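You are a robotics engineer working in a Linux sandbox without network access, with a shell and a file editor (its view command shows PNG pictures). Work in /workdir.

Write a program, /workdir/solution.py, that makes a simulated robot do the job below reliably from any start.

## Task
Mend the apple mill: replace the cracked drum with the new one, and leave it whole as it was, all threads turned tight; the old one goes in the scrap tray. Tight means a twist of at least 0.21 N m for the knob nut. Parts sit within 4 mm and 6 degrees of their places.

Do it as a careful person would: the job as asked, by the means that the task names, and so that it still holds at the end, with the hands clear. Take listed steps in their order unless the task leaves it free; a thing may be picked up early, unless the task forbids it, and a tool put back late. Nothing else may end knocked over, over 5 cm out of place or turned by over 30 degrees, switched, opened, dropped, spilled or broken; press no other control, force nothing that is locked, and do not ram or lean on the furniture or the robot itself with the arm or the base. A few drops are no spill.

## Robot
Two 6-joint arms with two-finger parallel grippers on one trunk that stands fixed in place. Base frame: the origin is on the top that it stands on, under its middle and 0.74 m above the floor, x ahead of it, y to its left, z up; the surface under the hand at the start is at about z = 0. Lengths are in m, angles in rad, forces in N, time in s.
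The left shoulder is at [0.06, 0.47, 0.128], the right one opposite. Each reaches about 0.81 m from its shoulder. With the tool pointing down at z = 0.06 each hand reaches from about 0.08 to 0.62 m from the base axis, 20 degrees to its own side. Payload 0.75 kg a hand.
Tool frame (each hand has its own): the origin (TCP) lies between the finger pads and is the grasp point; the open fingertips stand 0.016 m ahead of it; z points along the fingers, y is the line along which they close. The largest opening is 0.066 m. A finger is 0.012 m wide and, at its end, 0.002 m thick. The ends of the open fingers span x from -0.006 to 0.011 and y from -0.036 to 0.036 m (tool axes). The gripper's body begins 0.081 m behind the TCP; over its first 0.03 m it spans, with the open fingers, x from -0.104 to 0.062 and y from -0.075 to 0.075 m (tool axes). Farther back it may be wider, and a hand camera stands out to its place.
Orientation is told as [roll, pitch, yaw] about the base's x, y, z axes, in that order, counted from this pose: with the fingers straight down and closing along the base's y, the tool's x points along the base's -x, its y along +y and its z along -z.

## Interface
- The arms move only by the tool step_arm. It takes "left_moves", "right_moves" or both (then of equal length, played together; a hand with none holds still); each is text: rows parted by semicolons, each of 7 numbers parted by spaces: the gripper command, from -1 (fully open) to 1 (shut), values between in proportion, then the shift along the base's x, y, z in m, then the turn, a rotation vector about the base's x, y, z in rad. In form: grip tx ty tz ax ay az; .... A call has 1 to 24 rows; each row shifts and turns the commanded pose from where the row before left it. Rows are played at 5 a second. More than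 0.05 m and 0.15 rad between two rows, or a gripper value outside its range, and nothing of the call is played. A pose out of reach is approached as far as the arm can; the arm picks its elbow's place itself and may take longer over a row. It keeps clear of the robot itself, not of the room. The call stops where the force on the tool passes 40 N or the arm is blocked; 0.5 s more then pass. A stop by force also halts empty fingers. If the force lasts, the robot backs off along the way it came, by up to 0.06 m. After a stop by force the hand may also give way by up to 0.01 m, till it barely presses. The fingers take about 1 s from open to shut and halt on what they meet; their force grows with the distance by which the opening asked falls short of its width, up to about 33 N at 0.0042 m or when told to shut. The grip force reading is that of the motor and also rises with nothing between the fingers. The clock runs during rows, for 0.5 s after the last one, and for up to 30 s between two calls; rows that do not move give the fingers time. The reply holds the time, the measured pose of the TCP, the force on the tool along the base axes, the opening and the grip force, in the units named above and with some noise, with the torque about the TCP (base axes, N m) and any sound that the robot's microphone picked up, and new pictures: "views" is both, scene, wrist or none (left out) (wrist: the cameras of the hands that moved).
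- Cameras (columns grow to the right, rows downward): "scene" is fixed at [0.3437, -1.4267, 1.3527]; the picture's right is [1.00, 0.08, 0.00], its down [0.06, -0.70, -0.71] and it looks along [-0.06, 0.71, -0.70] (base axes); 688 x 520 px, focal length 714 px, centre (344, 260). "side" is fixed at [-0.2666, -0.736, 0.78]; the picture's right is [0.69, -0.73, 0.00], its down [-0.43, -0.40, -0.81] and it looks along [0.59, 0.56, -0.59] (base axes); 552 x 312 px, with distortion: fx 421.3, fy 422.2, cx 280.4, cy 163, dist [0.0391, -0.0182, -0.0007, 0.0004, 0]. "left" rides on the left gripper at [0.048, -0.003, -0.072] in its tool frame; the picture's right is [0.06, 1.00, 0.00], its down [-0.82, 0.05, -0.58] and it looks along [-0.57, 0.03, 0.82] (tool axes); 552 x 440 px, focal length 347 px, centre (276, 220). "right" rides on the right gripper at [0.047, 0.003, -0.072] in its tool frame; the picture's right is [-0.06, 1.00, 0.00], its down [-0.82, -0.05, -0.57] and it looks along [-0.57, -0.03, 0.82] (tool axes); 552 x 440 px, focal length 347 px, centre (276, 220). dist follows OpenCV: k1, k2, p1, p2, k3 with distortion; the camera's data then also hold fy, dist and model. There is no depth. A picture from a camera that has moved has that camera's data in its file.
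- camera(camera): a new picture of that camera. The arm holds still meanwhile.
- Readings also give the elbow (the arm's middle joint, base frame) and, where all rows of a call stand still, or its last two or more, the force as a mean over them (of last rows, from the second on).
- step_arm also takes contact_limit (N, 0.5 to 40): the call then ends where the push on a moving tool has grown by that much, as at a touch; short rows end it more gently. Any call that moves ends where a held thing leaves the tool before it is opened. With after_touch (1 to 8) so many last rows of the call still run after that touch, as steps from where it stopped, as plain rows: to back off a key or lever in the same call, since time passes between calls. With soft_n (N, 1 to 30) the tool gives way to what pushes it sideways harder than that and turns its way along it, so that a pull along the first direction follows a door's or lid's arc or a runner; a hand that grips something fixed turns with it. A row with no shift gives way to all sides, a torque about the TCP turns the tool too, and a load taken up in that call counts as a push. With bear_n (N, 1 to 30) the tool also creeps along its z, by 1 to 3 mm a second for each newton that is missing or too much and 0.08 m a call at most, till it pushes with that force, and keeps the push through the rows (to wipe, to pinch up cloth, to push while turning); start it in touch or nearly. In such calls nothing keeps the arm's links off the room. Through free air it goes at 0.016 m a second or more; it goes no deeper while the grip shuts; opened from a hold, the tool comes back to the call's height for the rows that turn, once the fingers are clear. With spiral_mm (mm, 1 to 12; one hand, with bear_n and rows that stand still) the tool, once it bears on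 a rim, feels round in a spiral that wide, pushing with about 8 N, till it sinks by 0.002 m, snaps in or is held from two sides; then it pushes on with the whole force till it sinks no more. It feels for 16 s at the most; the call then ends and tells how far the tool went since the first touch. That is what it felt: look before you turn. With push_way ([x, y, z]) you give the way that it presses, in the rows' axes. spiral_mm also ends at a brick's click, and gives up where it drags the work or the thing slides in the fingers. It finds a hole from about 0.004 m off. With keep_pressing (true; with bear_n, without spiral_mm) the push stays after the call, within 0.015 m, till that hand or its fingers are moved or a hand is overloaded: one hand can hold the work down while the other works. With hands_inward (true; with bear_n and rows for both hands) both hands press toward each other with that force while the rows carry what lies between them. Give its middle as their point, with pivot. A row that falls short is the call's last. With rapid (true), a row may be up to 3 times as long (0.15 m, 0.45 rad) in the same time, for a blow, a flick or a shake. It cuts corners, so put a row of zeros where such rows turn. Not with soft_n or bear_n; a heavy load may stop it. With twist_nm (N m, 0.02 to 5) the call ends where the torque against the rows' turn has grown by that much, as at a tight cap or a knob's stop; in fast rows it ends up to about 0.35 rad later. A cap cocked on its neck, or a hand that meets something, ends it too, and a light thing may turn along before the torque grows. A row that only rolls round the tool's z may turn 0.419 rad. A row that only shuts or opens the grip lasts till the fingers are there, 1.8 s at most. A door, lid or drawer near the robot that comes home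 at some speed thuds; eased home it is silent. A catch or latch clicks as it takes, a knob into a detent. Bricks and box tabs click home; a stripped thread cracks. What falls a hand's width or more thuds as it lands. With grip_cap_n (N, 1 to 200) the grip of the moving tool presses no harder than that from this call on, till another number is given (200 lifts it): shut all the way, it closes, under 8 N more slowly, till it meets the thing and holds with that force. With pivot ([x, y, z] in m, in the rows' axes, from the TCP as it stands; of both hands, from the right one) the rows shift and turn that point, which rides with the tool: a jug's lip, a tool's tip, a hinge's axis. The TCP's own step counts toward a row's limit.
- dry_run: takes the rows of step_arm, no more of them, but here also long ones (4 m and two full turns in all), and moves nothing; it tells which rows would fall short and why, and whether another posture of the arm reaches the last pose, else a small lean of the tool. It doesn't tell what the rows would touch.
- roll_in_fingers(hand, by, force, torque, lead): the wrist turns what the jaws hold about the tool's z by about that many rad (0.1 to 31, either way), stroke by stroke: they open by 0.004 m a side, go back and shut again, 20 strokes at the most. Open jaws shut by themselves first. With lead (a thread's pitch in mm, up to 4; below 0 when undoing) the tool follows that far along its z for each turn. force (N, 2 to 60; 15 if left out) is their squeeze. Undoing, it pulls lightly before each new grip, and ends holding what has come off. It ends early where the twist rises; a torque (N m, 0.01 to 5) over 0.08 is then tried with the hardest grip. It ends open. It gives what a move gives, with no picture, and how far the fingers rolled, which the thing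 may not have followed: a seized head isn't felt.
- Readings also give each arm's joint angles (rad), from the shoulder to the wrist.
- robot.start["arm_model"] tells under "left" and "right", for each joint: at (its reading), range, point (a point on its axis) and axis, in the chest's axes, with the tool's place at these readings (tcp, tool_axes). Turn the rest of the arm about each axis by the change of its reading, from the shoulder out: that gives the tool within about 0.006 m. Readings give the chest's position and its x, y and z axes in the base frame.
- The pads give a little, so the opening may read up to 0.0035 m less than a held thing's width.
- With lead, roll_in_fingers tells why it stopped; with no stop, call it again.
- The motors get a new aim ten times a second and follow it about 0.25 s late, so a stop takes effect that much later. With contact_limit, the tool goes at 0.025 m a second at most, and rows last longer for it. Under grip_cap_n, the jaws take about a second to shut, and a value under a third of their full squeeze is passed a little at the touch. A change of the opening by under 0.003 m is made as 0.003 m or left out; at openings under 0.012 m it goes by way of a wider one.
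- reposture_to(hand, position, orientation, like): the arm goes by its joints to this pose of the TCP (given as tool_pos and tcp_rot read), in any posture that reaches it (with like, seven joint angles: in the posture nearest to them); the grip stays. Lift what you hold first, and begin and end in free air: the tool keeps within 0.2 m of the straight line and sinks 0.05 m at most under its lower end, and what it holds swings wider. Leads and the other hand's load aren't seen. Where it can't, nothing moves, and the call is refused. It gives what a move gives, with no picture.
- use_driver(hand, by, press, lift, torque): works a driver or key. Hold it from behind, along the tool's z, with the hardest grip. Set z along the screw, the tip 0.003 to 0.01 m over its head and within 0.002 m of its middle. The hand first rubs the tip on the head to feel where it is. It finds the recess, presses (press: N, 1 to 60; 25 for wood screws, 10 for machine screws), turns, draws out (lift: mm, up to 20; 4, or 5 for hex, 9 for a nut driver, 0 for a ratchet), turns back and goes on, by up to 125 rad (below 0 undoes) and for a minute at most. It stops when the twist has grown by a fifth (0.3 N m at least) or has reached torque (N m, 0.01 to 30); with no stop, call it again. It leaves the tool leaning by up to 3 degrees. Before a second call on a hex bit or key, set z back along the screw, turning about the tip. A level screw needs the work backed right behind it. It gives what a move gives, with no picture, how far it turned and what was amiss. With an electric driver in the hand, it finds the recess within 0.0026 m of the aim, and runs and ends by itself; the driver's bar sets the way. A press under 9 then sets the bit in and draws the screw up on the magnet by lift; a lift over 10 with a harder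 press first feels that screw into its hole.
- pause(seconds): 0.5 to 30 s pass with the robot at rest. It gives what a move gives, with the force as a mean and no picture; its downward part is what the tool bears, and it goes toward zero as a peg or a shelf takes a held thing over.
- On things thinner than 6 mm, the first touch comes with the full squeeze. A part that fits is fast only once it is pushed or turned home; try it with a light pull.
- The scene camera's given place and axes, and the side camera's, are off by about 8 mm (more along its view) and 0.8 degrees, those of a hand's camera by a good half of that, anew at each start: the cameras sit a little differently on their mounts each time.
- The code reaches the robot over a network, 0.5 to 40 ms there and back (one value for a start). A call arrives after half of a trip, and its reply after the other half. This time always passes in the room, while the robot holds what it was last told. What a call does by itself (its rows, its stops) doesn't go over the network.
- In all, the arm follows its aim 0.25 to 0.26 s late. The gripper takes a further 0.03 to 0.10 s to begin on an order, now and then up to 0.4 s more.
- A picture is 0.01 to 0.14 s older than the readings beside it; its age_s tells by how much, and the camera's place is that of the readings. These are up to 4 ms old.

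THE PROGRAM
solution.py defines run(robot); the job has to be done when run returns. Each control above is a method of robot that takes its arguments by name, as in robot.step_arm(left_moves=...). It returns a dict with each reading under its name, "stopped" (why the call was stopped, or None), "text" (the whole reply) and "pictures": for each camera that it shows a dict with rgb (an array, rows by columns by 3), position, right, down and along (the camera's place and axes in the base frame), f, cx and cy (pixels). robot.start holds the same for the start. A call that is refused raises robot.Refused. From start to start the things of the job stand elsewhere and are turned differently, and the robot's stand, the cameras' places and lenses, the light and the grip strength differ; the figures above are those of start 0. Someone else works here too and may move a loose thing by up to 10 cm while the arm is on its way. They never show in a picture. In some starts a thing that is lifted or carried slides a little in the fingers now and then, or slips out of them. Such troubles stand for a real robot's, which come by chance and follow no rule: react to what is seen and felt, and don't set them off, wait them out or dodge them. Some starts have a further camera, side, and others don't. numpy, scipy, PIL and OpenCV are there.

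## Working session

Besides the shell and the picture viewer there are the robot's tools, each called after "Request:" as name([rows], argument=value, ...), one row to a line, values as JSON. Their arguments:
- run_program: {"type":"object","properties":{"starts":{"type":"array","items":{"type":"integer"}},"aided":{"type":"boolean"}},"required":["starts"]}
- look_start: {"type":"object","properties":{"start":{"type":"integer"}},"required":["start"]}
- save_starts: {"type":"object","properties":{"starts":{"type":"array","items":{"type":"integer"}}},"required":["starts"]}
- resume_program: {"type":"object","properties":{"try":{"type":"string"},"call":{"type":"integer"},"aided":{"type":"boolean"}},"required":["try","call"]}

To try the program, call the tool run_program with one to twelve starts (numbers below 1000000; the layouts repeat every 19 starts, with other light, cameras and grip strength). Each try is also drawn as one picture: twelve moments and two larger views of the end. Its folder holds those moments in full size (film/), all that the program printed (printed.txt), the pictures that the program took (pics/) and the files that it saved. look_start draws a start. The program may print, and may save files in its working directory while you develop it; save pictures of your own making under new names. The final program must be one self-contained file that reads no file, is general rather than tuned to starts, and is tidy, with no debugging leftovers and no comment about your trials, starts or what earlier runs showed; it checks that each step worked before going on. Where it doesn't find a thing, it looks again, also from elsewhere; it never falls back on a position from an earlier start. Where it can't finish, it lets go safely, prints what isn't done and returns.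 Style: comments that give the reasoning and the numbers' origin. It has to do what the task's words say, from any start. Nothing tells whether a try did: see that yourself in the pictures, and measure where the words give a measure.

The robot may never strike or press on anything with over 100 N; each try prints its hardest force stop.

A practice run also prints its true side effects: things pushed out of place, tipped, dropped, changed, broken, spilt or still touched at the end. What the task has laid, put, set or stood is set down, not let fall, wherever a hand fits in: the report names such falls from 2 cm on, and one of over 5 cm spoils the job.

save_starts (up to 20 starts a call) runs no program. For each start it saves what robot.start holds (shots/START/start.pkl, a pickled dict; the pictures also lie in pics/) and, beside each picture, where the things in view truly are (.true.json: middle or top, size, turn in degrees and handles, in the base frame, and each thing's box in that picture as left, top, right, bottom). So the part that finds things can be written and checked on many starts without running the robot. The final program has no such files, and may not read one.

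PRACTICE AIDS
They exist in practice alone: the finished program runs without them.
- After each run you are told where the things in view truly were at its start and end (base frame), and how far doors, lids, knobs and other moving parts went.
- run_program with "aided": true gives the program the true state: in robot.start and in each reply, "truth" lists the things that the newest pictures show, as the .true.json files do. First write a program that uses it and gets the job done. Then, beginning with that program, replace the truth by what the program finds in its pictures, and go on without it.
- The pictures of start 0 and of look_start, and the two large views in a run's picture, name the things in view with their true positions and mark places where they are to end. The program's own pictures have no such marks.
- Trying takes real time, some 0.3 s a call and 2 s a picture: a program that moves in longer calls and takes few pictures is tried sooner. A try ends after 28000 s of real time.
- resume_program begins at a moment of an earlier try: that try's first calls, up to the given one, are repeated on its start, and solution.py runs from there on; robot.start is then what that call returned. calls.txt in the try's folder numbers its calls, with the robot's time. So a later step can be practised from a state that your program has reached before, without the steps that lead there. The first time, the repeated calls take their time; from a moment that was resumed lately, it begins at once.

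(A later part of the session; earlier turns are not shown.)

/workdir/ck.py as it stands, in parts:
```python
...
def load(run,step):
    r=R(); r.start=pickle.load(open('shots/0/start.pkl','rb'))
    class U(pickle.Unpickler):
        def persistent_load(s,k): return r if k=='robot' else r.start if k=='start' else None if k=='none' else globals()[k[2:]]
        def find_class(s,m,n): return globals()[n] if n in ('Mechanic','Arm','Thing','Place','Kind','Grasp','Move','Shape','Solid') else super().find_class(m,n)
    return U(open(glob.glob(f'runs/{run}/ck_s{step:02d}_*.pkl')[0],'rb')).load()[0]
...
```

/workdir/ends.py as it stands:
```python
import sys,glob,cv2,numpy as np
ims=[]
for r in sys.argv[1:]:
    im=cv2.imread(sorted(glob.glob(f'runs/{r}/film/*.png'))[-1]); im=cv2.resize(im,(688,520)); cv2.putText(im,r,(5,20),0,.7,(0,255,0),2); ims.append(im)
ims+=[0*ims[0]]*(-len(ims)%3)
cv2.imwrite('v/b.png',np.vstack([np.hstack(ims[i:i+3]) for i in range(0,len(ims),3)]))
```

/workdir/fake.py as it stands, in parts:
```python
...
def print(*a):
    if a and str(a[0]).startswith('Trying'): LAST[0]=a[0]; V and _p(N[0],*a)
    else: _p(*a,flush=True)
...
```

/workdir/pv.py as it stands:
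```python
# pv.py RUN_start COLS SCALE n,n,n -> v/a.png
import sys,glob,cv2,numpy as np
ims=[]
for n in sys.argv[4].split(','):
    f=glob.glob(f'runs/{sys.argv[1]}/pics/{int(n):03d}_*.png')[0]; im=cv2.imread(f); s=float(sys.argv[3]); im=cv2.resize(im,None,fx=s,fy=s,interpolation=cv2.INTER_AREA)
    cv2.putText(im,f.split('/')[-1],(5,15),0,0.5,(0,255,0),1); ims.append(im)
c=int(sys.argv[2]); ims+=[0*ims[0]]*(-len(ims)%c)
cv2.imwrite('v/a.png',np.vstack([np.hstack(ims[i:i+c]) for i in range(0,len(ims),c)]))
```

Request:
run_program(starts=[86,87,88,89,90,91,92,93,94,95])

```text
start 86: the program ran to its end; ended at 1832 s after 1011 calls; force stops 0; side effects: none; picture: runs/061_start86/film.png
truly, at the start (base frame, m): new drum middle [0.064, 0.208, 0.024], turned 98.0 degrees; spacer ring middle [0.255, 0.068, 0.089], turned 90.0 degrees; handwheel middle [0.255, 0.036, 0.09], turned 90.0 degrees; bearing cap middle [0.255, 0.198, 0.104], turned -90.0 degrees; bearing cap middle [0.255, 0.082, 0.104], turned -90.0 degrees; wooden hopper middle [0.255, 0.14, 0.146], turned -90.0 degrees; knob nut middle [0.291, 0.198, 0.166], turned -90.0 degrees; knob nut middle [0.219, 0.082, 0.166], turned -90.0 degrees; cracked drum middle [0.255, 0.123, 0.09], turned -90.0 degrees; scrap tray inside top [0.43, 0.4, 0.004], turned -90.0 degrees; drum stand middle [0.27, 0.39, 0.018], turned -90.0 degrees; scrap tray middle [0.43, 0.4, 0.013], turned -90.0 degrees
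truly, at the end (base frame, m): new drum middle [0.255, 0.123, 0.09], turned -90.0 degrees; spacer ring middle [0.254, 0.068, 0.089], turned 0.0 degrees; handwheel middle [0.254, 0.037, 0.089], turned 0.0 degrees; bearing cap middle [0.255, 0.198, 0.104], turned -90.0 degrees; bearing cap middle [0.255, 0.082, 0.104], turned -90.0 degrees; wooden hopper middle [0.255, 0.139, 0.146], turned -90.0 degrees; knob nut middle [0.291, 0.198, 0.166], turned -57.0 degrees; knob nut middle [0.219, 0.082, 0.166], turned -88.0 degrees; cracked drum middle [0.432, 0.401, 0.027], turned -90.0 degrees; scrap tray inside top [0.43, 0.4, 0.004], turned -90.0 degrees; drum stand middle [0.27, 0.39, 0.018], turned -90.0 degrees; scrap tray middle [0.43, 0.4, 0.013], turned -90.0 degrees
Trying again: the bearing cap has slipped out of the fingers.
The mill is mended, and the cracked drum lies in the scrap tray.

start 87: the program ran to its end; ended at 1539 s after 825 calls; force stops 0; side effects: none; picture: runs/061_start87/film.png
truly, at the start (base frame, m): new drum middle [0.172, 0.119, 0.024], turned 7.0 degrees; spacer ring middle [0.255, -0.083, 0.089], turned 90.0 degrees; handwheel middle [0.255, -0.114, 0.09], turned 90.0 degrees; bearing cap middle [0.255, 0.048, 0.104], turned -90.0 degrees; bearing cap middle [0.255, -0.068, 0.104], turned -90.0 degrees; wooden hopper middle [0.255, -0.01, 0.146], turned -90.0 degrees; knob nut middle [0.291, 0.048, 0.166], turned -90.0 degrees; knob nut middle [0.219, -0.068, 0.166], turned -90.0 degrees; cracked drum middle [0.255, -0.027, 0.09], turned -90.0 degrees; scrap tray inside top [0.43, 0.25, 0.004], turned -90.0 degrees; drum stand middle [0.27, 0.24, 0.018], turned -90.0 degrees; scrap tray middle [0.43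, 0.25, 0.013], turned -90.0 degrees; slotted block middle [0.23, -0.272, 0.009], turned -90.0 degrees; leaflet middle [0.536, -0.262, 0.133], turned -93.0 degrees
truly, at the end (base frame, m): new drum middle [0.255, -0.025, 0.09], turned -90.0 degrees; spacer ring middle [0.254, -0.081, 0.089], turned 0.0 degrees; handwheel middle [0.254, -0.113, 0.089], turned 0.0 degrees; bearing cap middle [0.255, 0.048, 0.104], turned -90.0 degrees; bearing cap middle [0.255, -0.068, 0.104], turned -90.0 degrees; wooden hopper middle [0.255, -0.01, 0.146], turned -90.0 degrees; knob nut middle [0.291, 0.048, 0.166], turned -18.0 degrees; knob nut middle [0.219, -0.068, 0.166], turned -120.0 degrees; cracked drum middle [0.43, 0.25, 0.027], turned -90.0 degrees; scrap tray inside top [0.43, 0.25, 0.004], turned -90.0 degrees; slotted block middle [0.23, -0.272, 0.009], turned -90.0 degrees; leaflet middle [0.536, -0.262, 0.133], turned -93.0 degrees; drum stand middle [0.27, 0.24, 0.018], turned -90.0 degrees; scrap tray middle [0.43, 0.25, 0.013], turned -90.0 degrees
The mill is mended, and the cracked drum lies in the scrap tray.

start 88: the program ran to its end; ended at 1587 s after 870 calls; force stops 0; side effects: none; picture: runs/061_start88/film.png
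truly, at the start (base frame, m): new drum middle [0.126, -0.058, 0.024], turned -104.0 degrees; handwheel middle [0.255, -0.164, 0.09], turned 90.0 degrees; bearing cap middle [0.255, -0.002, 0.104], turned -90.0 degrees; bearing cap middle [0.255, -0.118, 0.104], turned -90.0 degrees; wooden hopper middle [0.255, -0.06, 0.146], turned -90.0 degrees; knob nut middle [0.291, -0.002, 0.166], turned -90.0 degrees; knob nut middle [0.219, -0.118, 0.166], turned -90.0 degrees; cracked drum middle [0.255, -0.077, 0.09], turned -90.0 degrees; scrap tray inside top [0.43, 0.2, 0.004], turned -90.0 degrees; drum stand middle [0.27, 0.19, 0.018], turned -90.0 degrees; slotted block middle [0.23, -0.322, 0.009], turned -90.0 degrees; scrap tray middle [0.43, 0.2, 0.013], turned -90.0 degrees; leaflet middle [0.559, -0.371, 0.133], turned -75.0 degrees
truly, at the end (base frame, m): new drum middle [0.255, -0.075, 0.09], turned -90.0 degrees; handwheel middle [0.254, -0.163, 0.089], turned 0.0 degrees; bearing cap middle [0.256, -0.001, 0.104], turned -90.0 degrees; bearing cap middle [0.255, -0.117, 0.104], turned -90.0 degrees; wooden hopper middle [0.256, -0.06, 0.146], turned -90.0 degrees; knob nut middle [0.291, -0.002, 0.166], turned -73.0 degrees; knob nut middle [0.219, -0.118, 0.166], turned 44.0 degrees; cracked drum middle [0.432, 0.201, 0.027], turned -90.0 degrees; scrap tray inside top [0.43, 0.2, 0.004], turned -90.0 degrees; leaflet middle [0.559, -0.371, 0.133], turned -75.0 degrees; slotted block middle [0.23, -0.322, 0.009], turned -90.0 degrees; drum stand middle [0.27, 0.19, 0.018], turned -90.0 degrees
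The mill is mended, and the cracked drum lies in the scrap tray.

start 89: the program ran to its end; ended at 1605 s after 857 calls; force stops 0; side effects: none; picture: runs/061_start89/film.png
truly, at the start (base frame, m): new drum middle [0.233, 0.067, 0.024], turned -10.0 degrees; spacer ring middle [0.255, -0.133, 0.089], turned 90.0 degrees; handwheel middle [0.255, -0.164, 0.09], turned 90.0 degrees; bearing cap middle [0.255, -0.002, 0.104], turned -90.0 degrees; bearing cap middle [0.255, -0.118, 0.104], turned -90.0 degrees; wooden hopper middle [0.255, -0.06, 0.146], turned -90.0 degrees; knob nut middle [0.291, -0.002, 0.166], turned -90.0 degrees; knob nut middle [0.219, -0.118, 0.166], turned -90.0 degrees; cracked drum middle [0.255, -0.077, 0.09], turned -90.0 degrees; scrap tray inside top [0.43, 0.2, 0.004], turned -90.0 degrees; drum stand middle [0.27, 0.19, 0.018], turned -90.0 degrees; scrap tray middle [0.43, 0.2, 0.013], turned -90.0 degrees; slotted block middle [0.23, -0.322, 0.009], turned -90.0 degrees; leaflet middle [0.497, -0.387, 0.133], turned -89.0 degrees
truly, at the end (base frame, m): new drum middle [0.255, -0.077, 0.09], turned -90.0 degrees; handwheel middle [0.256, -0.163, 0.089], turned 180.0 degrees; bearing cap middle [0.256, -0.003, 0.104], turned -90.0 degrees; bearing cap middle [0.256, -0.117, 0.104], turned -90.0 degrees; wooden hopper middle [0.255, -0.061, 0.146], turned -90.0 degrees; knob nut middle [0.291, -0.002, 0.166], turned -32.0 degrees; knob nut middle [0.219, -0.118, 0.166], turned 15.0 degrees; cracked drum middle [0.432, 0.198, 0.027], turned -90.0 degrees; scrap tray inside top [0.43, 0.2, 0.004], turned -90.0 degrees; leaflet middle [0.497, -0.387, 0.133], turned -89.0 degrees; slotted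 block middle [0.23, -0.322, 0.009], turned -90.0 degrees; drum stand middle [0.27, 0.19, 0.018], turned -90.0 degrees
The mill is mended, and the cracked drum lies in the scrap tray.

start 90: the program ran to its end; ended at 1681 s after 912 calls; force stops 0; side effects: none; picture: runs/061_start90/film.png
truly, at the start (base frame, m): new drum middle [0.073, 0.249, 0.03], turned 14.0 degrees; handwheel middle [0.155, -0.114, 0.09], turned 90.0 degrees; bearing cap middle [0.155, 0.048, 0.104], turned -90.0 degrees; bearing cap middle [0.155, -0.068, 0.104], turned -90.0 degrees; wooden hopper middle [0.155, -0.01, 0.146], turned -90.0 degrees; knob nut middle [0.191, 0.048, 0.166], turned -90.0 degrees; knob nut middle [0.119, -0.068, 0.166], turned -90.0 degrees; cracked drum middle [0.155, -0.027, 0.09], turned -90.0 degrees; scrap tray inside top [0.33, 0.25, 0.004], turned -90.0 degrees; leaflet middle [0.5, -0.414, 0.133], turned -78.0 degrees; scrap tray middle [0.33, 0.25, 0.013], turned -90.0 degrees; drum stand middle [0.131, 0.254, 0.018], turned -71.0 degrees; slotted block middle [0.13, -0.272, 0.009], turned -90.0 degrees
truly, at the end (base frame, m): new drum middle [0.155, -0.024, 0.09], turned -90.0 degrees; handwheel middle [0.155, -0.112, 0.089], turned 180.0 degrees; bearing cap middle [0.156, 0.049, 0.104], turned -90.0 degrees; bearing cap middle [0.156, -0.068, 0.104], turned -90.0 degrees; wooden hopper middle [0.155, -0.009, 0.146], turned -90.0 degrees; knob nut middle [0.191, 0.048, 0.166], turned -29.0 degrees; knob nut middle [0.119, -0.068, 0.166], turned 77.0 degrees; cracked drum middle [0.332, 0.25, 0.027], turned -90.0 degrees; scrap tray inside top [0.33, 0.25, 0.004], turned -90.0 degrees; leaflet middle [0.5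, -0.414, 0.133], turned -78.0 degrees; scrap tray middle [0.33, 0.25, 0.013], turned -90.0 degrees; slotted block middle [0.13, -0.272, 0.009], turned -90.0 degrees; drum stand middle [0.131, 0.254, 0.018], turned -71.0 degrees
The mill is mended, and the cracked drum lies in the scrap tray.

start 91: the program ran to its end; ended at 1545 s after 854 calls; force stops 0; side effects: none; picture: runs/061_start91/film.png
truly, at the start (base frame, m): new drum middle [0.163, 0.079, 0.024], turned -15.0 degrees; spacer ring middle [0.255, -0.133, 0.089], turned 90.0 degrees; handwheel middle [0.255, -0.164, 0.09], turned 90.0 degrees; bearing cap middle [0.255, -0.002, 0.104], turned -90.0 degrees; bearing cap middle [0.255, -0.118, 0.104], turned -90.0 degrees; wooden hopper middle [0.255, -0.06, 0.146], turned -90.0 degrees; knob nut middle [0.291, -0.002, 0.166], turned -90.0 degrees; knob nut middle [0.219, -0.118, 0.166], turned -90.0 degrees; cracked drum middle [0.255, -0.077, 0.09], turned -90.0 degrees; scrap tray inside top [0.43, 0.2, 0.004], turned -90.0 degrees; drum stand middle [0.27, 0.19, 0.018], turned -90.0 degrees; slotted block middle [0.23, -0.322, 0.009], turned -90.0 degrees; scrap tray middle [0.43, 0.2, 0.013], turned -90.0 degrees
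truly, at the end (base frame, m): new drum middle [0.255, -0.075, 0.09], turned -90.0 degrees; handwheel middle [0.255, -0.163, 0.089], turned 180.0 degrees; bearing cap middle [0.255, -0.118, 0.104], turned -90.0 degrees; wooden hopper middle [0.255, -0.06, 0.146], turned -90.0 degrees; knob nut middle [0.291, -0.002, 0.166], turned -120.0 degrees; knob nut middle [0.219, -0.118, 0.166], turned -85.0 degrees; cracked drum middle [0.431, 0.199, 0.027], turned -90.0 degrees; scrap tray inside top [0.43, 0.2, 0.004], turned -90.0 degrees; slotted block middle [0.23, -0.322, 0.009], turned -90.0 degrees; leaflet middle [0.58, -0.359, 0.133], turned -70.0 degrees; drum stand middle [0.27, 0.19, 0.018], turned -90.0 degrees
The mill is mended, and the cracked drum lies in the scrap tray.

start 92: the program ran to its end; ended at 1699 s after 900 calls; force stops 0; side effects: none; picture: runs/061_start92/film.png
truly, at the start (base frame, m): new drum middle [0.051, 0.129, 0.028], turned 20.0 degrees; handwheel middle [0.255, -0.064, 0.09], turned 90.0 degrees; bearing cap middle [0.255, 0.098, 0.104], turned -90.0 degrees; bearing cap middle [0.255, -0.018, 0.104], turned -90.0 degrees; wooden hopper middle [0.255, 0.04, 0.146], turned -90.0 degrees; knob nut middle [0.291, 0.098, 0.166], turned -90.0 degrees; knob nut middle [0.219, -0.018, 0.166], turned -90.0 degrees; cracked drum middle [0.255, 0.023, 0.09], turned -90.0 degrees; scrap tray inside top [0.43, 0.3, 0.004], turned -90.0 degrees; drum stand middle [0.127, 0.194, 0.018], turned -59.0 degrees; scrap tray middle [0.43, 0.3, 0.013], turned -90.0 degrees; leaflet middle [0.502, -0.206, 0.133], turned -93.0 degrees; slotted block middle [0.23, -0.222, 0.009], turned -90.0 degrees
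truly, at the end (base frame, m): new drum middle [0.255, 0.023, 0.09], turned -90.0 degrees; handwheel middle [0.256, -0.063, 0.089], turned 0.0 degrees; bearing cap middle [0.255, 0.098, 0.104], turned -90.0 degrees; bearing cap middle [0.255, -0.018, 0.104], turned -90.0 degrees; wooden hopper middle [0.256, 0.04, 0.146], turned -90.0 degrees; knob nut middle [0.291, 0.098, 0.166], turned -66.0 degrees; knob nut middle [0.219, -0.018, 0.166], turned -38.0 degrees; cracked drum middle [0.431, 0.301, 0.027], turned -90.0 degrees; scrap tray inside top [0.43, 0.3, 0.004], turned -90.0 degrees; scrap tray middle [0.43, 0.3, 0.013], turned -90.0 degrees; leaflet middle [0.502, -0.206, 0.133], turned -93.0 degrees; slotted block middle [0.23, -0.222, 0.009], turned -90.0 degrees
The mill is mended, and the cracked drum lies in the scrap tray.

start 93: the program ran to its end; ended at 1572 s after 839 calls; force stops 0; side effects: none; picture: runs/061_start93/film.png
truly, at the start (base frame, m): new drum middle [0.244, 0.057, 0.024], turned 169.0 degrees; spacer ring middle [0.255, -0.133, 0.089], turned 90.0 degrees; handwheel middle [0.255, -0.164, 0.09], turned 90.0 degrees; bearing cap middle [0.255, -0.002, 0.104], turned -90.0 degrees; bearing cap middle [0.255, -0.118, 0.104], turned -90.0 degrees; wooden hopper middle [0.255, -0.06, 0.146], turned -90.0 degrees; knob nut middle [0.291, -0.002, 0.166], turned -90.0 degrees; knob nut middle [0.219, -0.118, 0.166], turned -90.0 degrees; cracked drum middle [0.255, -0.077, 0.09], turned -90.0 degrees; scrap tray inside top [0.43, 0.2, 0.004], turned -90.0 degrees; drum stand middle [0.27, 0.19, 0.018], turned -90.0 degrees; scrap tray middle [0.43, 0.2, 0.013], turned -90.0 degrees; slotted block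 middle [0.23, -0.322, 0.009], turned -90.0 degrees; leaflet middle [0.526, -0.305, 0.133], turned -99.0 degrees
truly, at the end (base frame, m): new drum middle [0.255, -0.075, 0.09], turned -90.0 degrees; handwheel middle [0.255, -0.163, 0.089], turned 180.0 degrees; bearing cap middle [0.255, -0.002, 0.104], turned -90.0 degrees; bearing cap middle [0.255, -0.117, 0.104], turned -90.0 degrees; wooden hopper middle [0.256, -0.061, 0.146], turned -90.0 degrees; knob nut middle [0.291, -0.002, 0.166], turned -51.0 degrees; knob nut middle [0.219, -0.118, 0.166], turned 43.0 degrees; cracked drum middle [0.431, 0.2, 0.027], turned -90.0 degrees; scrap tray inside top [0.43, 0.2, 0.004], turned -90.0 degrees; slotted block middle [0.23, -0.322, 0.009], turned -90.0 degrees; leaflet middle [0.526, -0.305, 0.133], turned -99.0 degrees; drum stand middle [0.27, 0.19, 0.018], turned -90.0 degrees
The mill is mended, and the cracked drum lies in the scrap tray.

start 94: the program ran to its end; ended at 2091 s after 1114 calls; force stops 1, the hardest at 43 N; side effects: none; picture: runs/061_start94/film.png
truly, at the start (base frame, m): new drum middle [0.156, 0.221, 0.029], turned 31.0 degrees; spacer ring middle [0.255, -0.133, 0.089], turned 90.0 degrees; handwheel middle [0.255, -0.164, 0.09], turned 90.0 degrees; bearing cap middle [0.255, -0.002, 0.104], turned -90.0 degrees; bearing cap middle [0.255, -0.118, 0.104], turned -90.0 degrees; wooden hopper middle [0.255, -0.06, 0.146], turned -90.0 degrees; knob nut middle [0.291, -0.002, 0.166], turned -90.0 degrees; knob nut middle [0.219, -0.118, 0.166], turned -90.0 degrees; cracked drum middle [0.255, -0.077, 0.09], turned -90.0 degrees; scrap tray inside top [0.43, 0.2, 0.004], turned -90.0 degrees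; drum stand middle [0.238, 0.224, 0.018], turned -75.0 degrees; scrap tray middle [0.43, 0.2, 0.013], turned -90.0 degrees; slotted block middle [0.23, -0.322, 0.009], turned -90.0 degrees
truly, at the end (base frame, m): new drum middle [0.254, -0.075, 0.09], turned -90.0 degrees; handwheel middle [0.255, -0.161, 0.089], turned 0.0 degrees; bearing cap middle [0.255, -0.002, 0.104], turned -90.0 degrees; bearing cap middle [0.255, -0.117, 0.104], turned -90.0 degrees; wooden hopper middle [0.255, -0.059, 0.146], turned -90.0 degrees; knob nut middle [0.291, -0.002, 0.166], turned 23.0 degrees; knob nut middle [0.219, -0.118, 0.166], turned 89.0 degrees; cracked drum middle [0.43, 0.199, 0.028], turned -90.0 degrees; scrap tray inside top [0.43, 0.2, 0.004], turned -90.0 degrees; slotted block middle [0.23, -0.322, 0.009], turned -90.0 degrees; leaflet middle [0.596, -0.434, 0.133], turned -82.0 degrees; drum stand middle [0.238, 0.224, 0.018], turned -75.0 degrees
Trying again: the fingers closed to 0 mm, which is not the knob nut's width.
Trying again: the left arm stopped: stopped in row 1 (left hand): the force on the tool passed its limit at 43 N (the readings are from after the stop); the commanded pose is now the measured one.
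Trying again: no arm can take the knob nut where it is to go.
Trying again: no hand gets at the knob nut.
The mill is mended, and the cracked drum lies in the scrap tray.

start 95: the program ran to its end; ended at 1768 s after 944 calls; force stops 0; side effects: none; picture: runs/061_start95/film.png
truly, at the start (base frame, m): new drum middle [0.398, -0.022, 0.024], turned 26.0 degrees; spacer ring middle [0.255, -0.133, 0.089], turned 90.0 degrees; handwheel middle [0.255, -0.164, 0.09], turned 90.0 degrees; bearing cap middle [0.255, -0.002, 0.104], turned -90.0 degrees; bearing cap middle [0.255, -0.118, 0.104], turned -90.0 degrees; wooden hopper middle [0.255, -0.06, 0.146], turned -90.0 degrees; knob nut middle [0.291, -0.002, 0.166], turned -90.0 degrees; knob nut middle [0.219, -0.118, 0.166], turned -90.0 degrees; cracked drum middle [0.255, -0.077, 0.09], turned -90.0 degrees; scrap tray inside top [0.43, 0.2, 0.004], turned -90.0 degrees; drum stand middle [0.27, 0.19, 0.018], turned -90.0 degrees; slotted block middle [0.23, -0.322, 0.009], turned -90.0 degrees; scrap tray middle [0.43, 0.2, 0.013], turned -90.0 degrees; leaflet middle [0.498, -0.461, 0.133], turned -101.0 degrees
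truly, at the end (base frame, m): new drum middle [0.255, -0.077, 0.09], turned -90.0 degrees; handwheel middle [0.255, -0.163, 0.09], turned 0.0 degrees; bearing cap middle [0.255, -0.002, 0.104], turned -90.0 degrees; bearing cap middle [0.255, -0.118, 0.104], turned -90.0 degrees; wooden hopper middle [0.256, -0.06, 0.146], turned -90.0 degrees; knob nut middle [0.291, -0.002, 0.166], turned -162.0 degrees; knob nut middle [0.219, -0.118, 0.166], turned -88.0 degrees; cracked drum middle [0.431, 0.2, 0.027], turned -90.0 degrees; scrap tray inside top [0.43, 0.2, 0.004], turned -90.0 degrees; leaflet middle [0.498, -0.461, 0.133], turned -101.0 degrees; slotted block middle [0.23, -0.322, 0.009], turned -90.0 degrees; drum stand middle [0.27, 0.191, 0.018], turned -90.0 degrees
Trying again: the right arm stopped: stopped in row 15 (right hand): the held thing left the tool; the commanded pose is now the measured one.
The mill is mended, and the cracked drum lies in the scrap tray.
```

```bash
cd /workdir && cmp solution.py solution_061.py && echo same
python3 ends.py 061_start86 061_start87 061_start88 061_start89 061_start90 061_start91 && cp v/b.png v/b1.png && python3 ends.py 061_start92 061_start93 061_start94 061_start95 && cp v/b.png v/b2.png; ls runs/061_start94/film
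```

```text
same
00_0s.png
01_68s.png
02_145s.png
03_203s.png
04_322s.png
05_493s.png
06_753s.png
07_987s.png
08_1214s.png
09_1418s.png
10_1751s.png
11_2091s.png
```

View /workdir/v/b1.png

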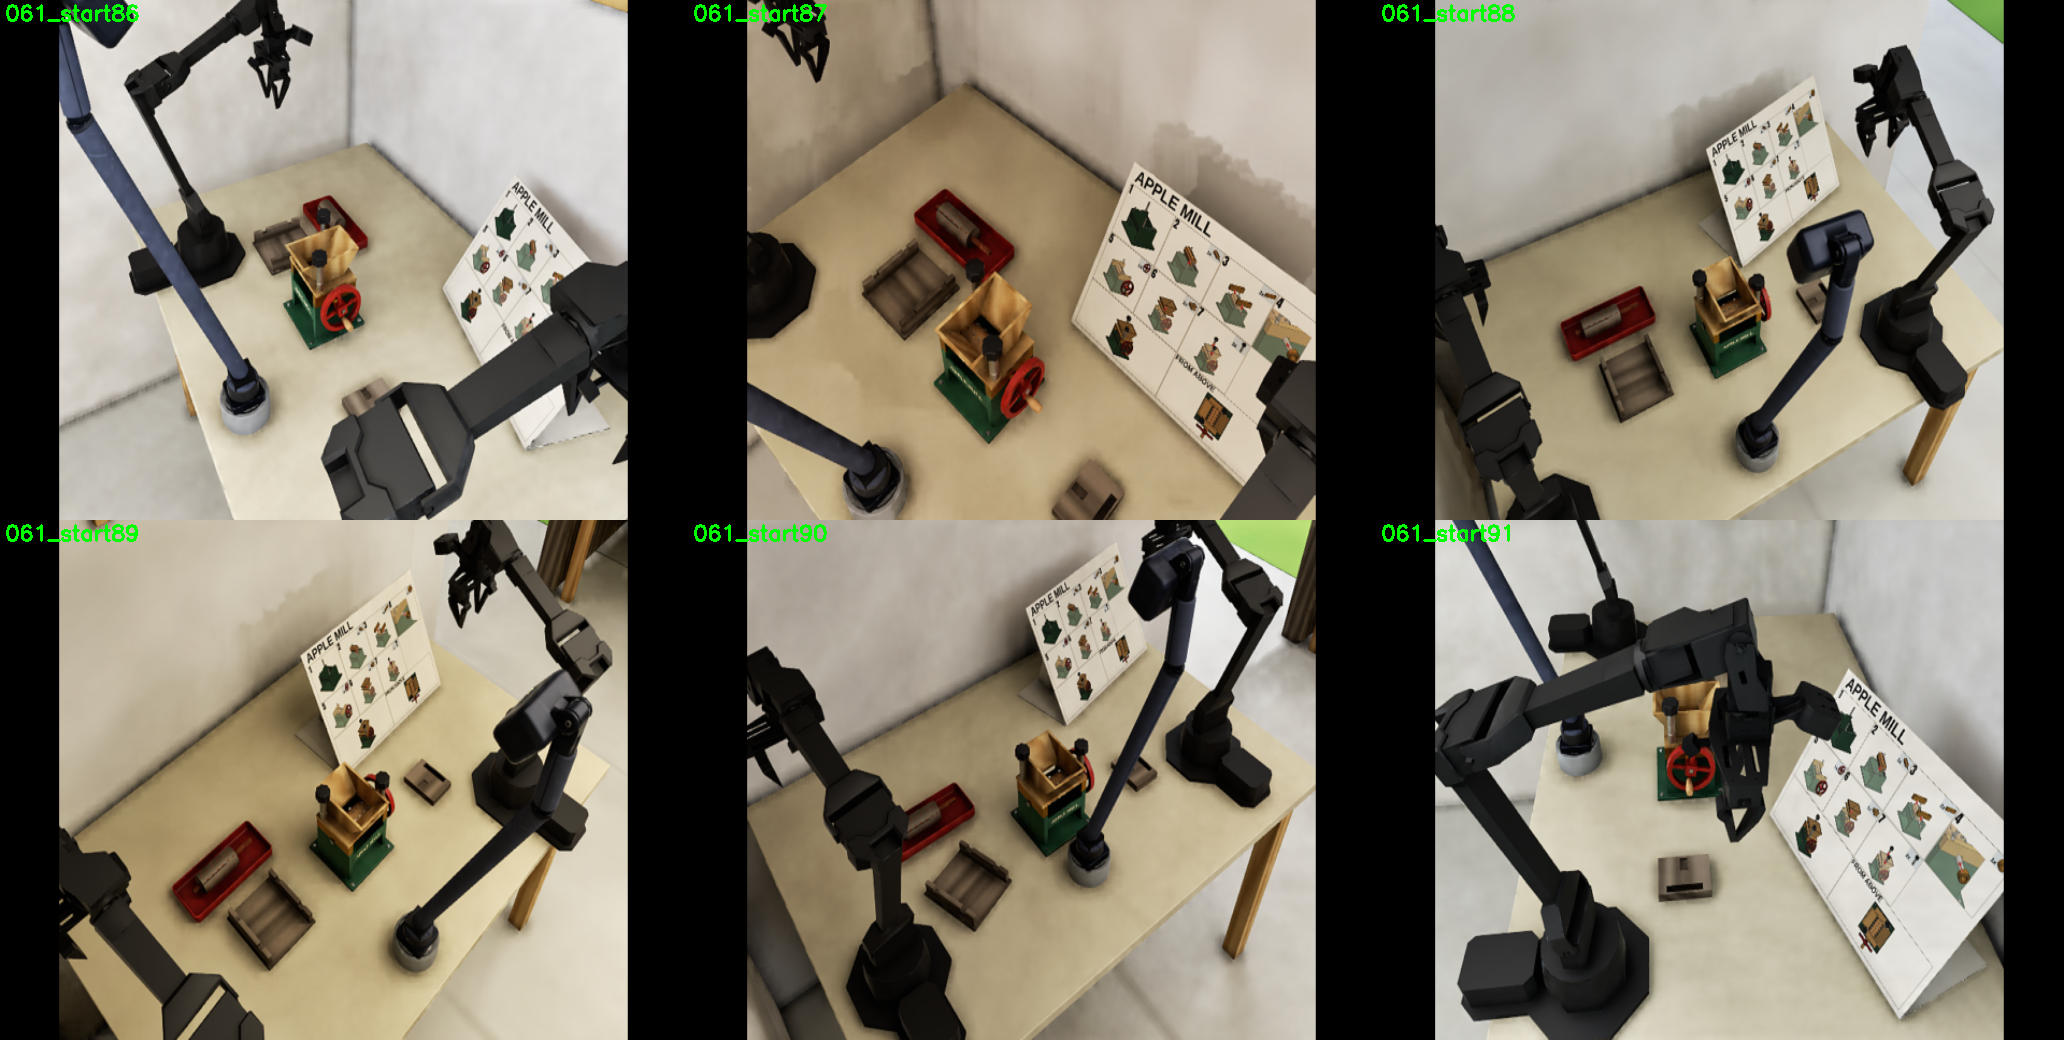

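View /workdir/v/b2.png

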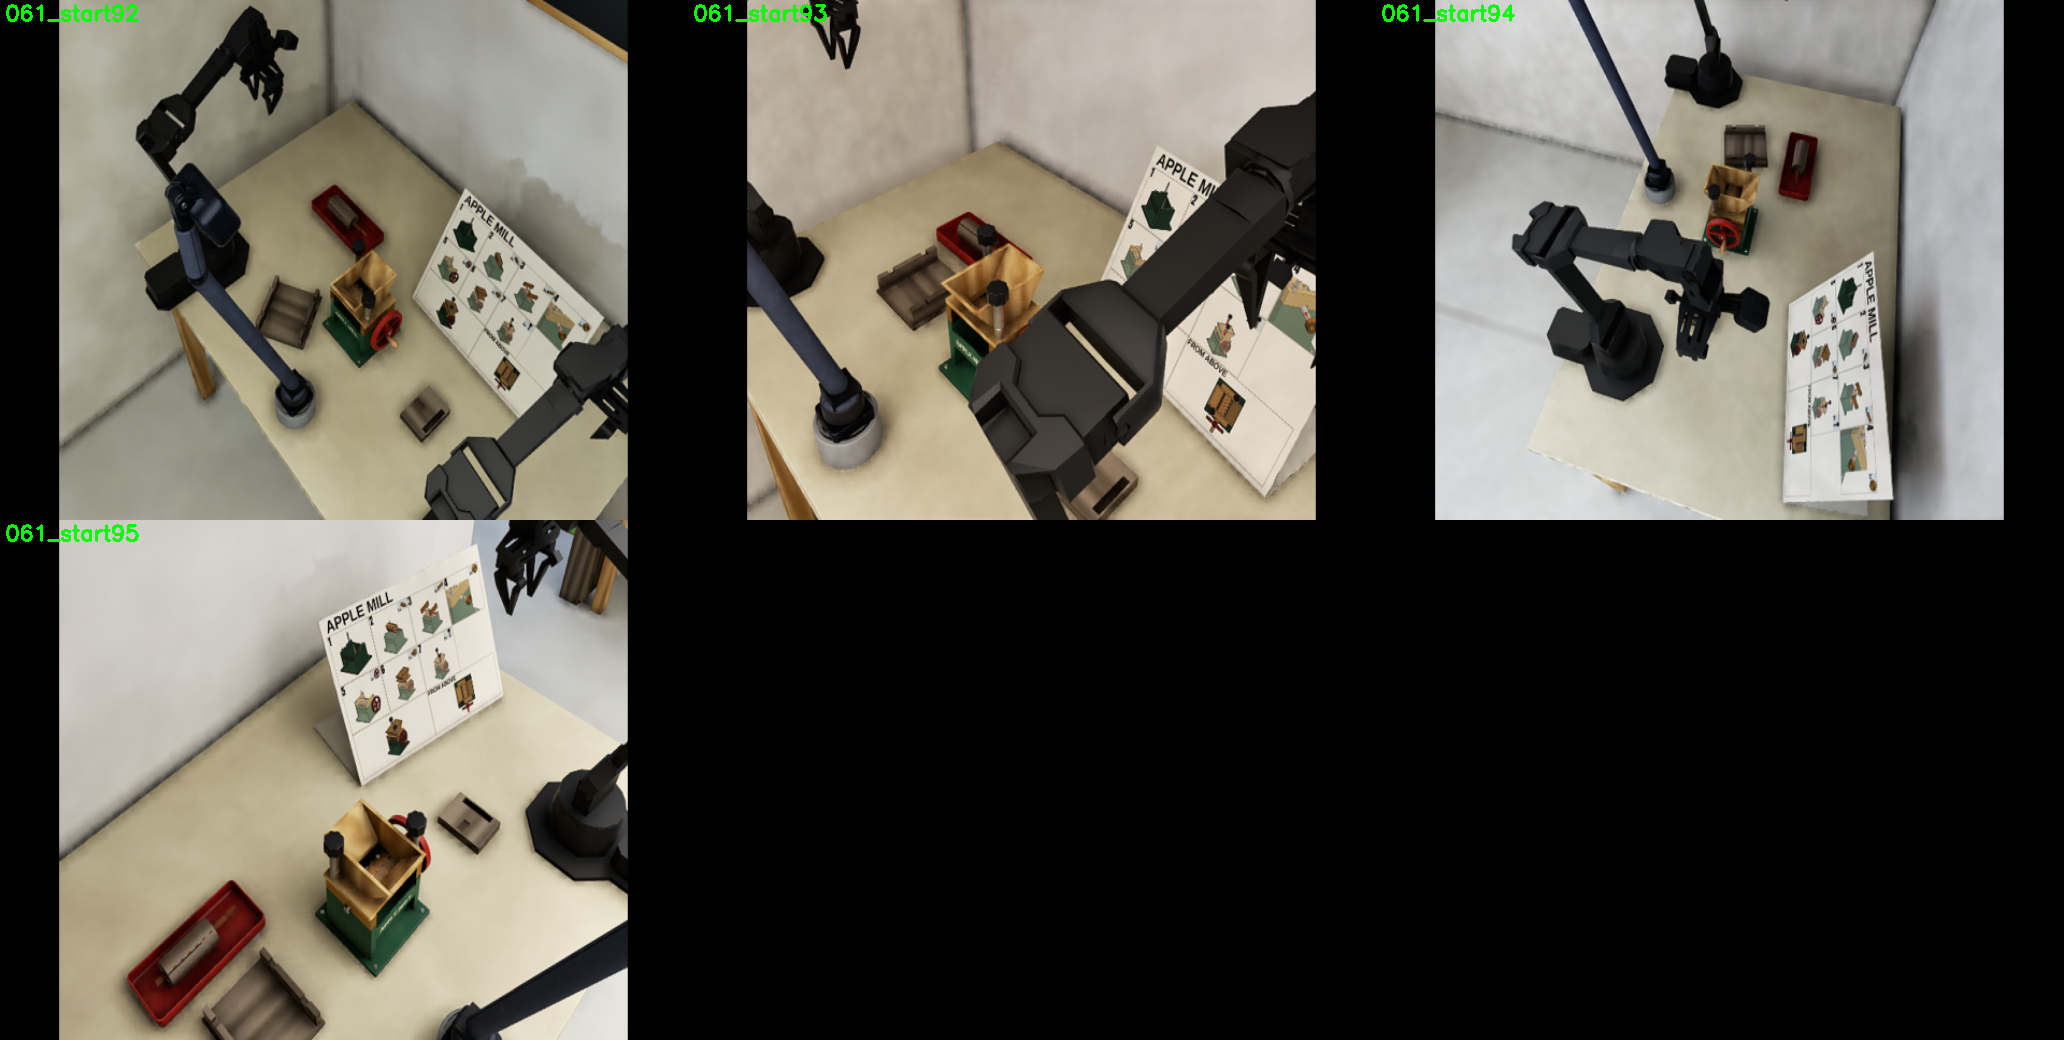

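```bash
cd /workdir && python3 - <<'EOF'
import glob,json,numpy as np
for run in ('061_start94',):
    out=[]
    for f in sorted(glob.glob(f'runs/{run}/pics/*.json'),key=lambda f:int(f.split('/')[-1].split('_')[0])):
        n=int(f.split('/')[-1].split('_')[0]); c=json.load(open(f)); p=np.array(c['position'])*1000-[255,-60,0]
        if n>640 or n<230: out.append('%d%s:%.0f,%.0f,%.0f'%(n,f.split('_')[-1][0],*p))
    print(run,' '.join(out))
EOF
```

```text
061_start94 0l:-31,155,387 0s:150,-711,1010 0s:-271,-1030,535 0r:-34,-42,387 12l:-11,172,418 17l:-134,147,416 22l:118,176,406 27l:-10,325,409 32l:-69,331,457 38l:35,368,428 48r:-10,-165,424 53r:-142,-143,410 57r:121,-154,411 62r:-16,-203,410 67r:-74,-205,456 73r:31,-246,428 78r:74,32,322 81r:78,36,286 153r:-131,-30,264 157r:-135,-16,173 167r:-135,-16,198 173r:-82,-78,323 176r:-84,-77,290 644r:1,-210,152 651r:1,-185,151 657r:-0,-186,151 664r:-1,-188,152 666r:-1,-177,152 668r:0,-166,152 670r:1,-160,151 672r:2,-150,152 674r:0,-146,151 679r:2,-164,200 682r:110,-281,221 685r:110,-282,186 698r:-53,-139,216 705r:-48,-116,215 711r:-53,-117,214 714r:-52,-117,216 716r:-52,-105,215 718r:-53,-95,215 720r:-53,-87,216 725r:-49,-84,269 729r:-84,-147,256 733r:157,-85,171 737r:158,-84,138 745r:43,-45,285 749r:42,-47,264 755r:43,-46,261 759r:42,-48,267 761r:42,-46,252 763r:43,-45,247 765r:43,-49,246 768r:34,-48,243 774r:29,-50,294 778r:-128,-28,198 781r:-128,-25,164 789r:75,71,308 795r:69,86,294 800r:71,85,295 819r:-85,57,297 827l:38,184,298 831l:-41,206,398 835l:154,264,344 839l:114,233,160 845l:90,178,156 848l:94,179,125 861l:-15,442,282 868r:-27,-162,184 877l:113,237,169 881l:46,262,124 892l:-43,152,299 895l:34,292,299 899l:165,194,166 904l:-16,443,283 912r:-27,-163,182 919l:94,133,161 922l:88,125,126 935l:-230,217,227 939l:-228,218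,130 948l:-232,222,155 955l:-196,217,153 958l:-182,208,122 973l:-251,251,163 977l:-249,248,70 986l:-292,259,67 991l:-135,253,198 994l:-149,258,166 1002l:54,119,314 1010l:47,20,296 1013l:46,21,304 1018l:46,20,293 1073l:15,116,318 1080r:-125,-190,195 1083r:-126,-192,160 1090r:-21,-102,310 1098r:-1,-29,292 1105r:-2,-29,290 1169r:-62,-101,320 1176l:64,279,234
```

View /workdir/runs/061_start94/film.png

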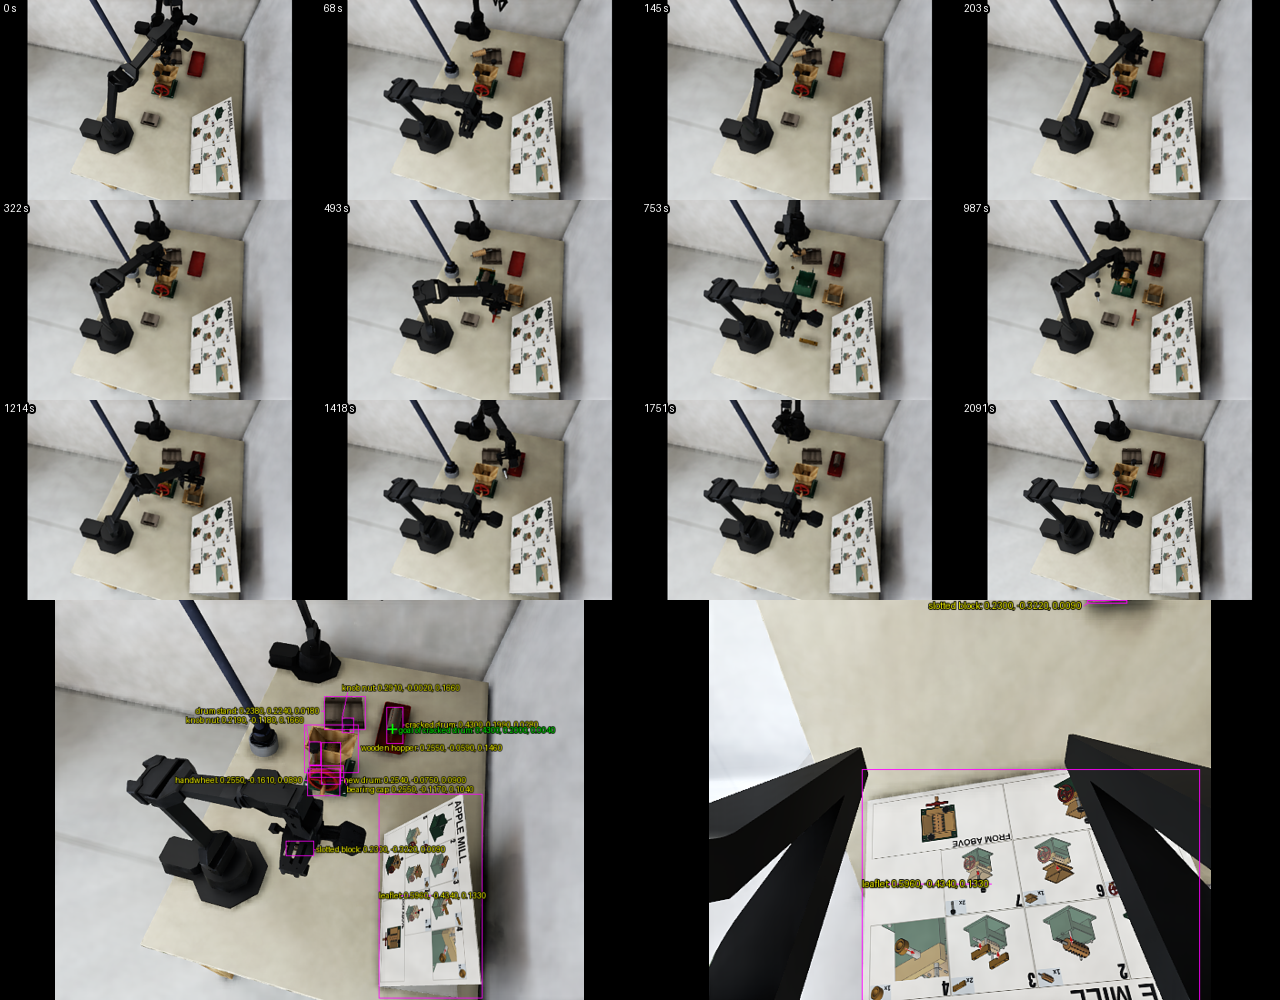

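```bash
cd /workdir && python3 pv.py 061_start94 4 0.8 781,795,800,819,827,835,839,845,848,877,881,899,919,922,935,939 && cp v/a.png v/a1.png && python3 pv.py 061_start94 4 0.8 948,955,958,973,977,986,991,994,1002,1013,1018,1073 && cp v/a.png v/a2.png
```

```text
(no output)
```

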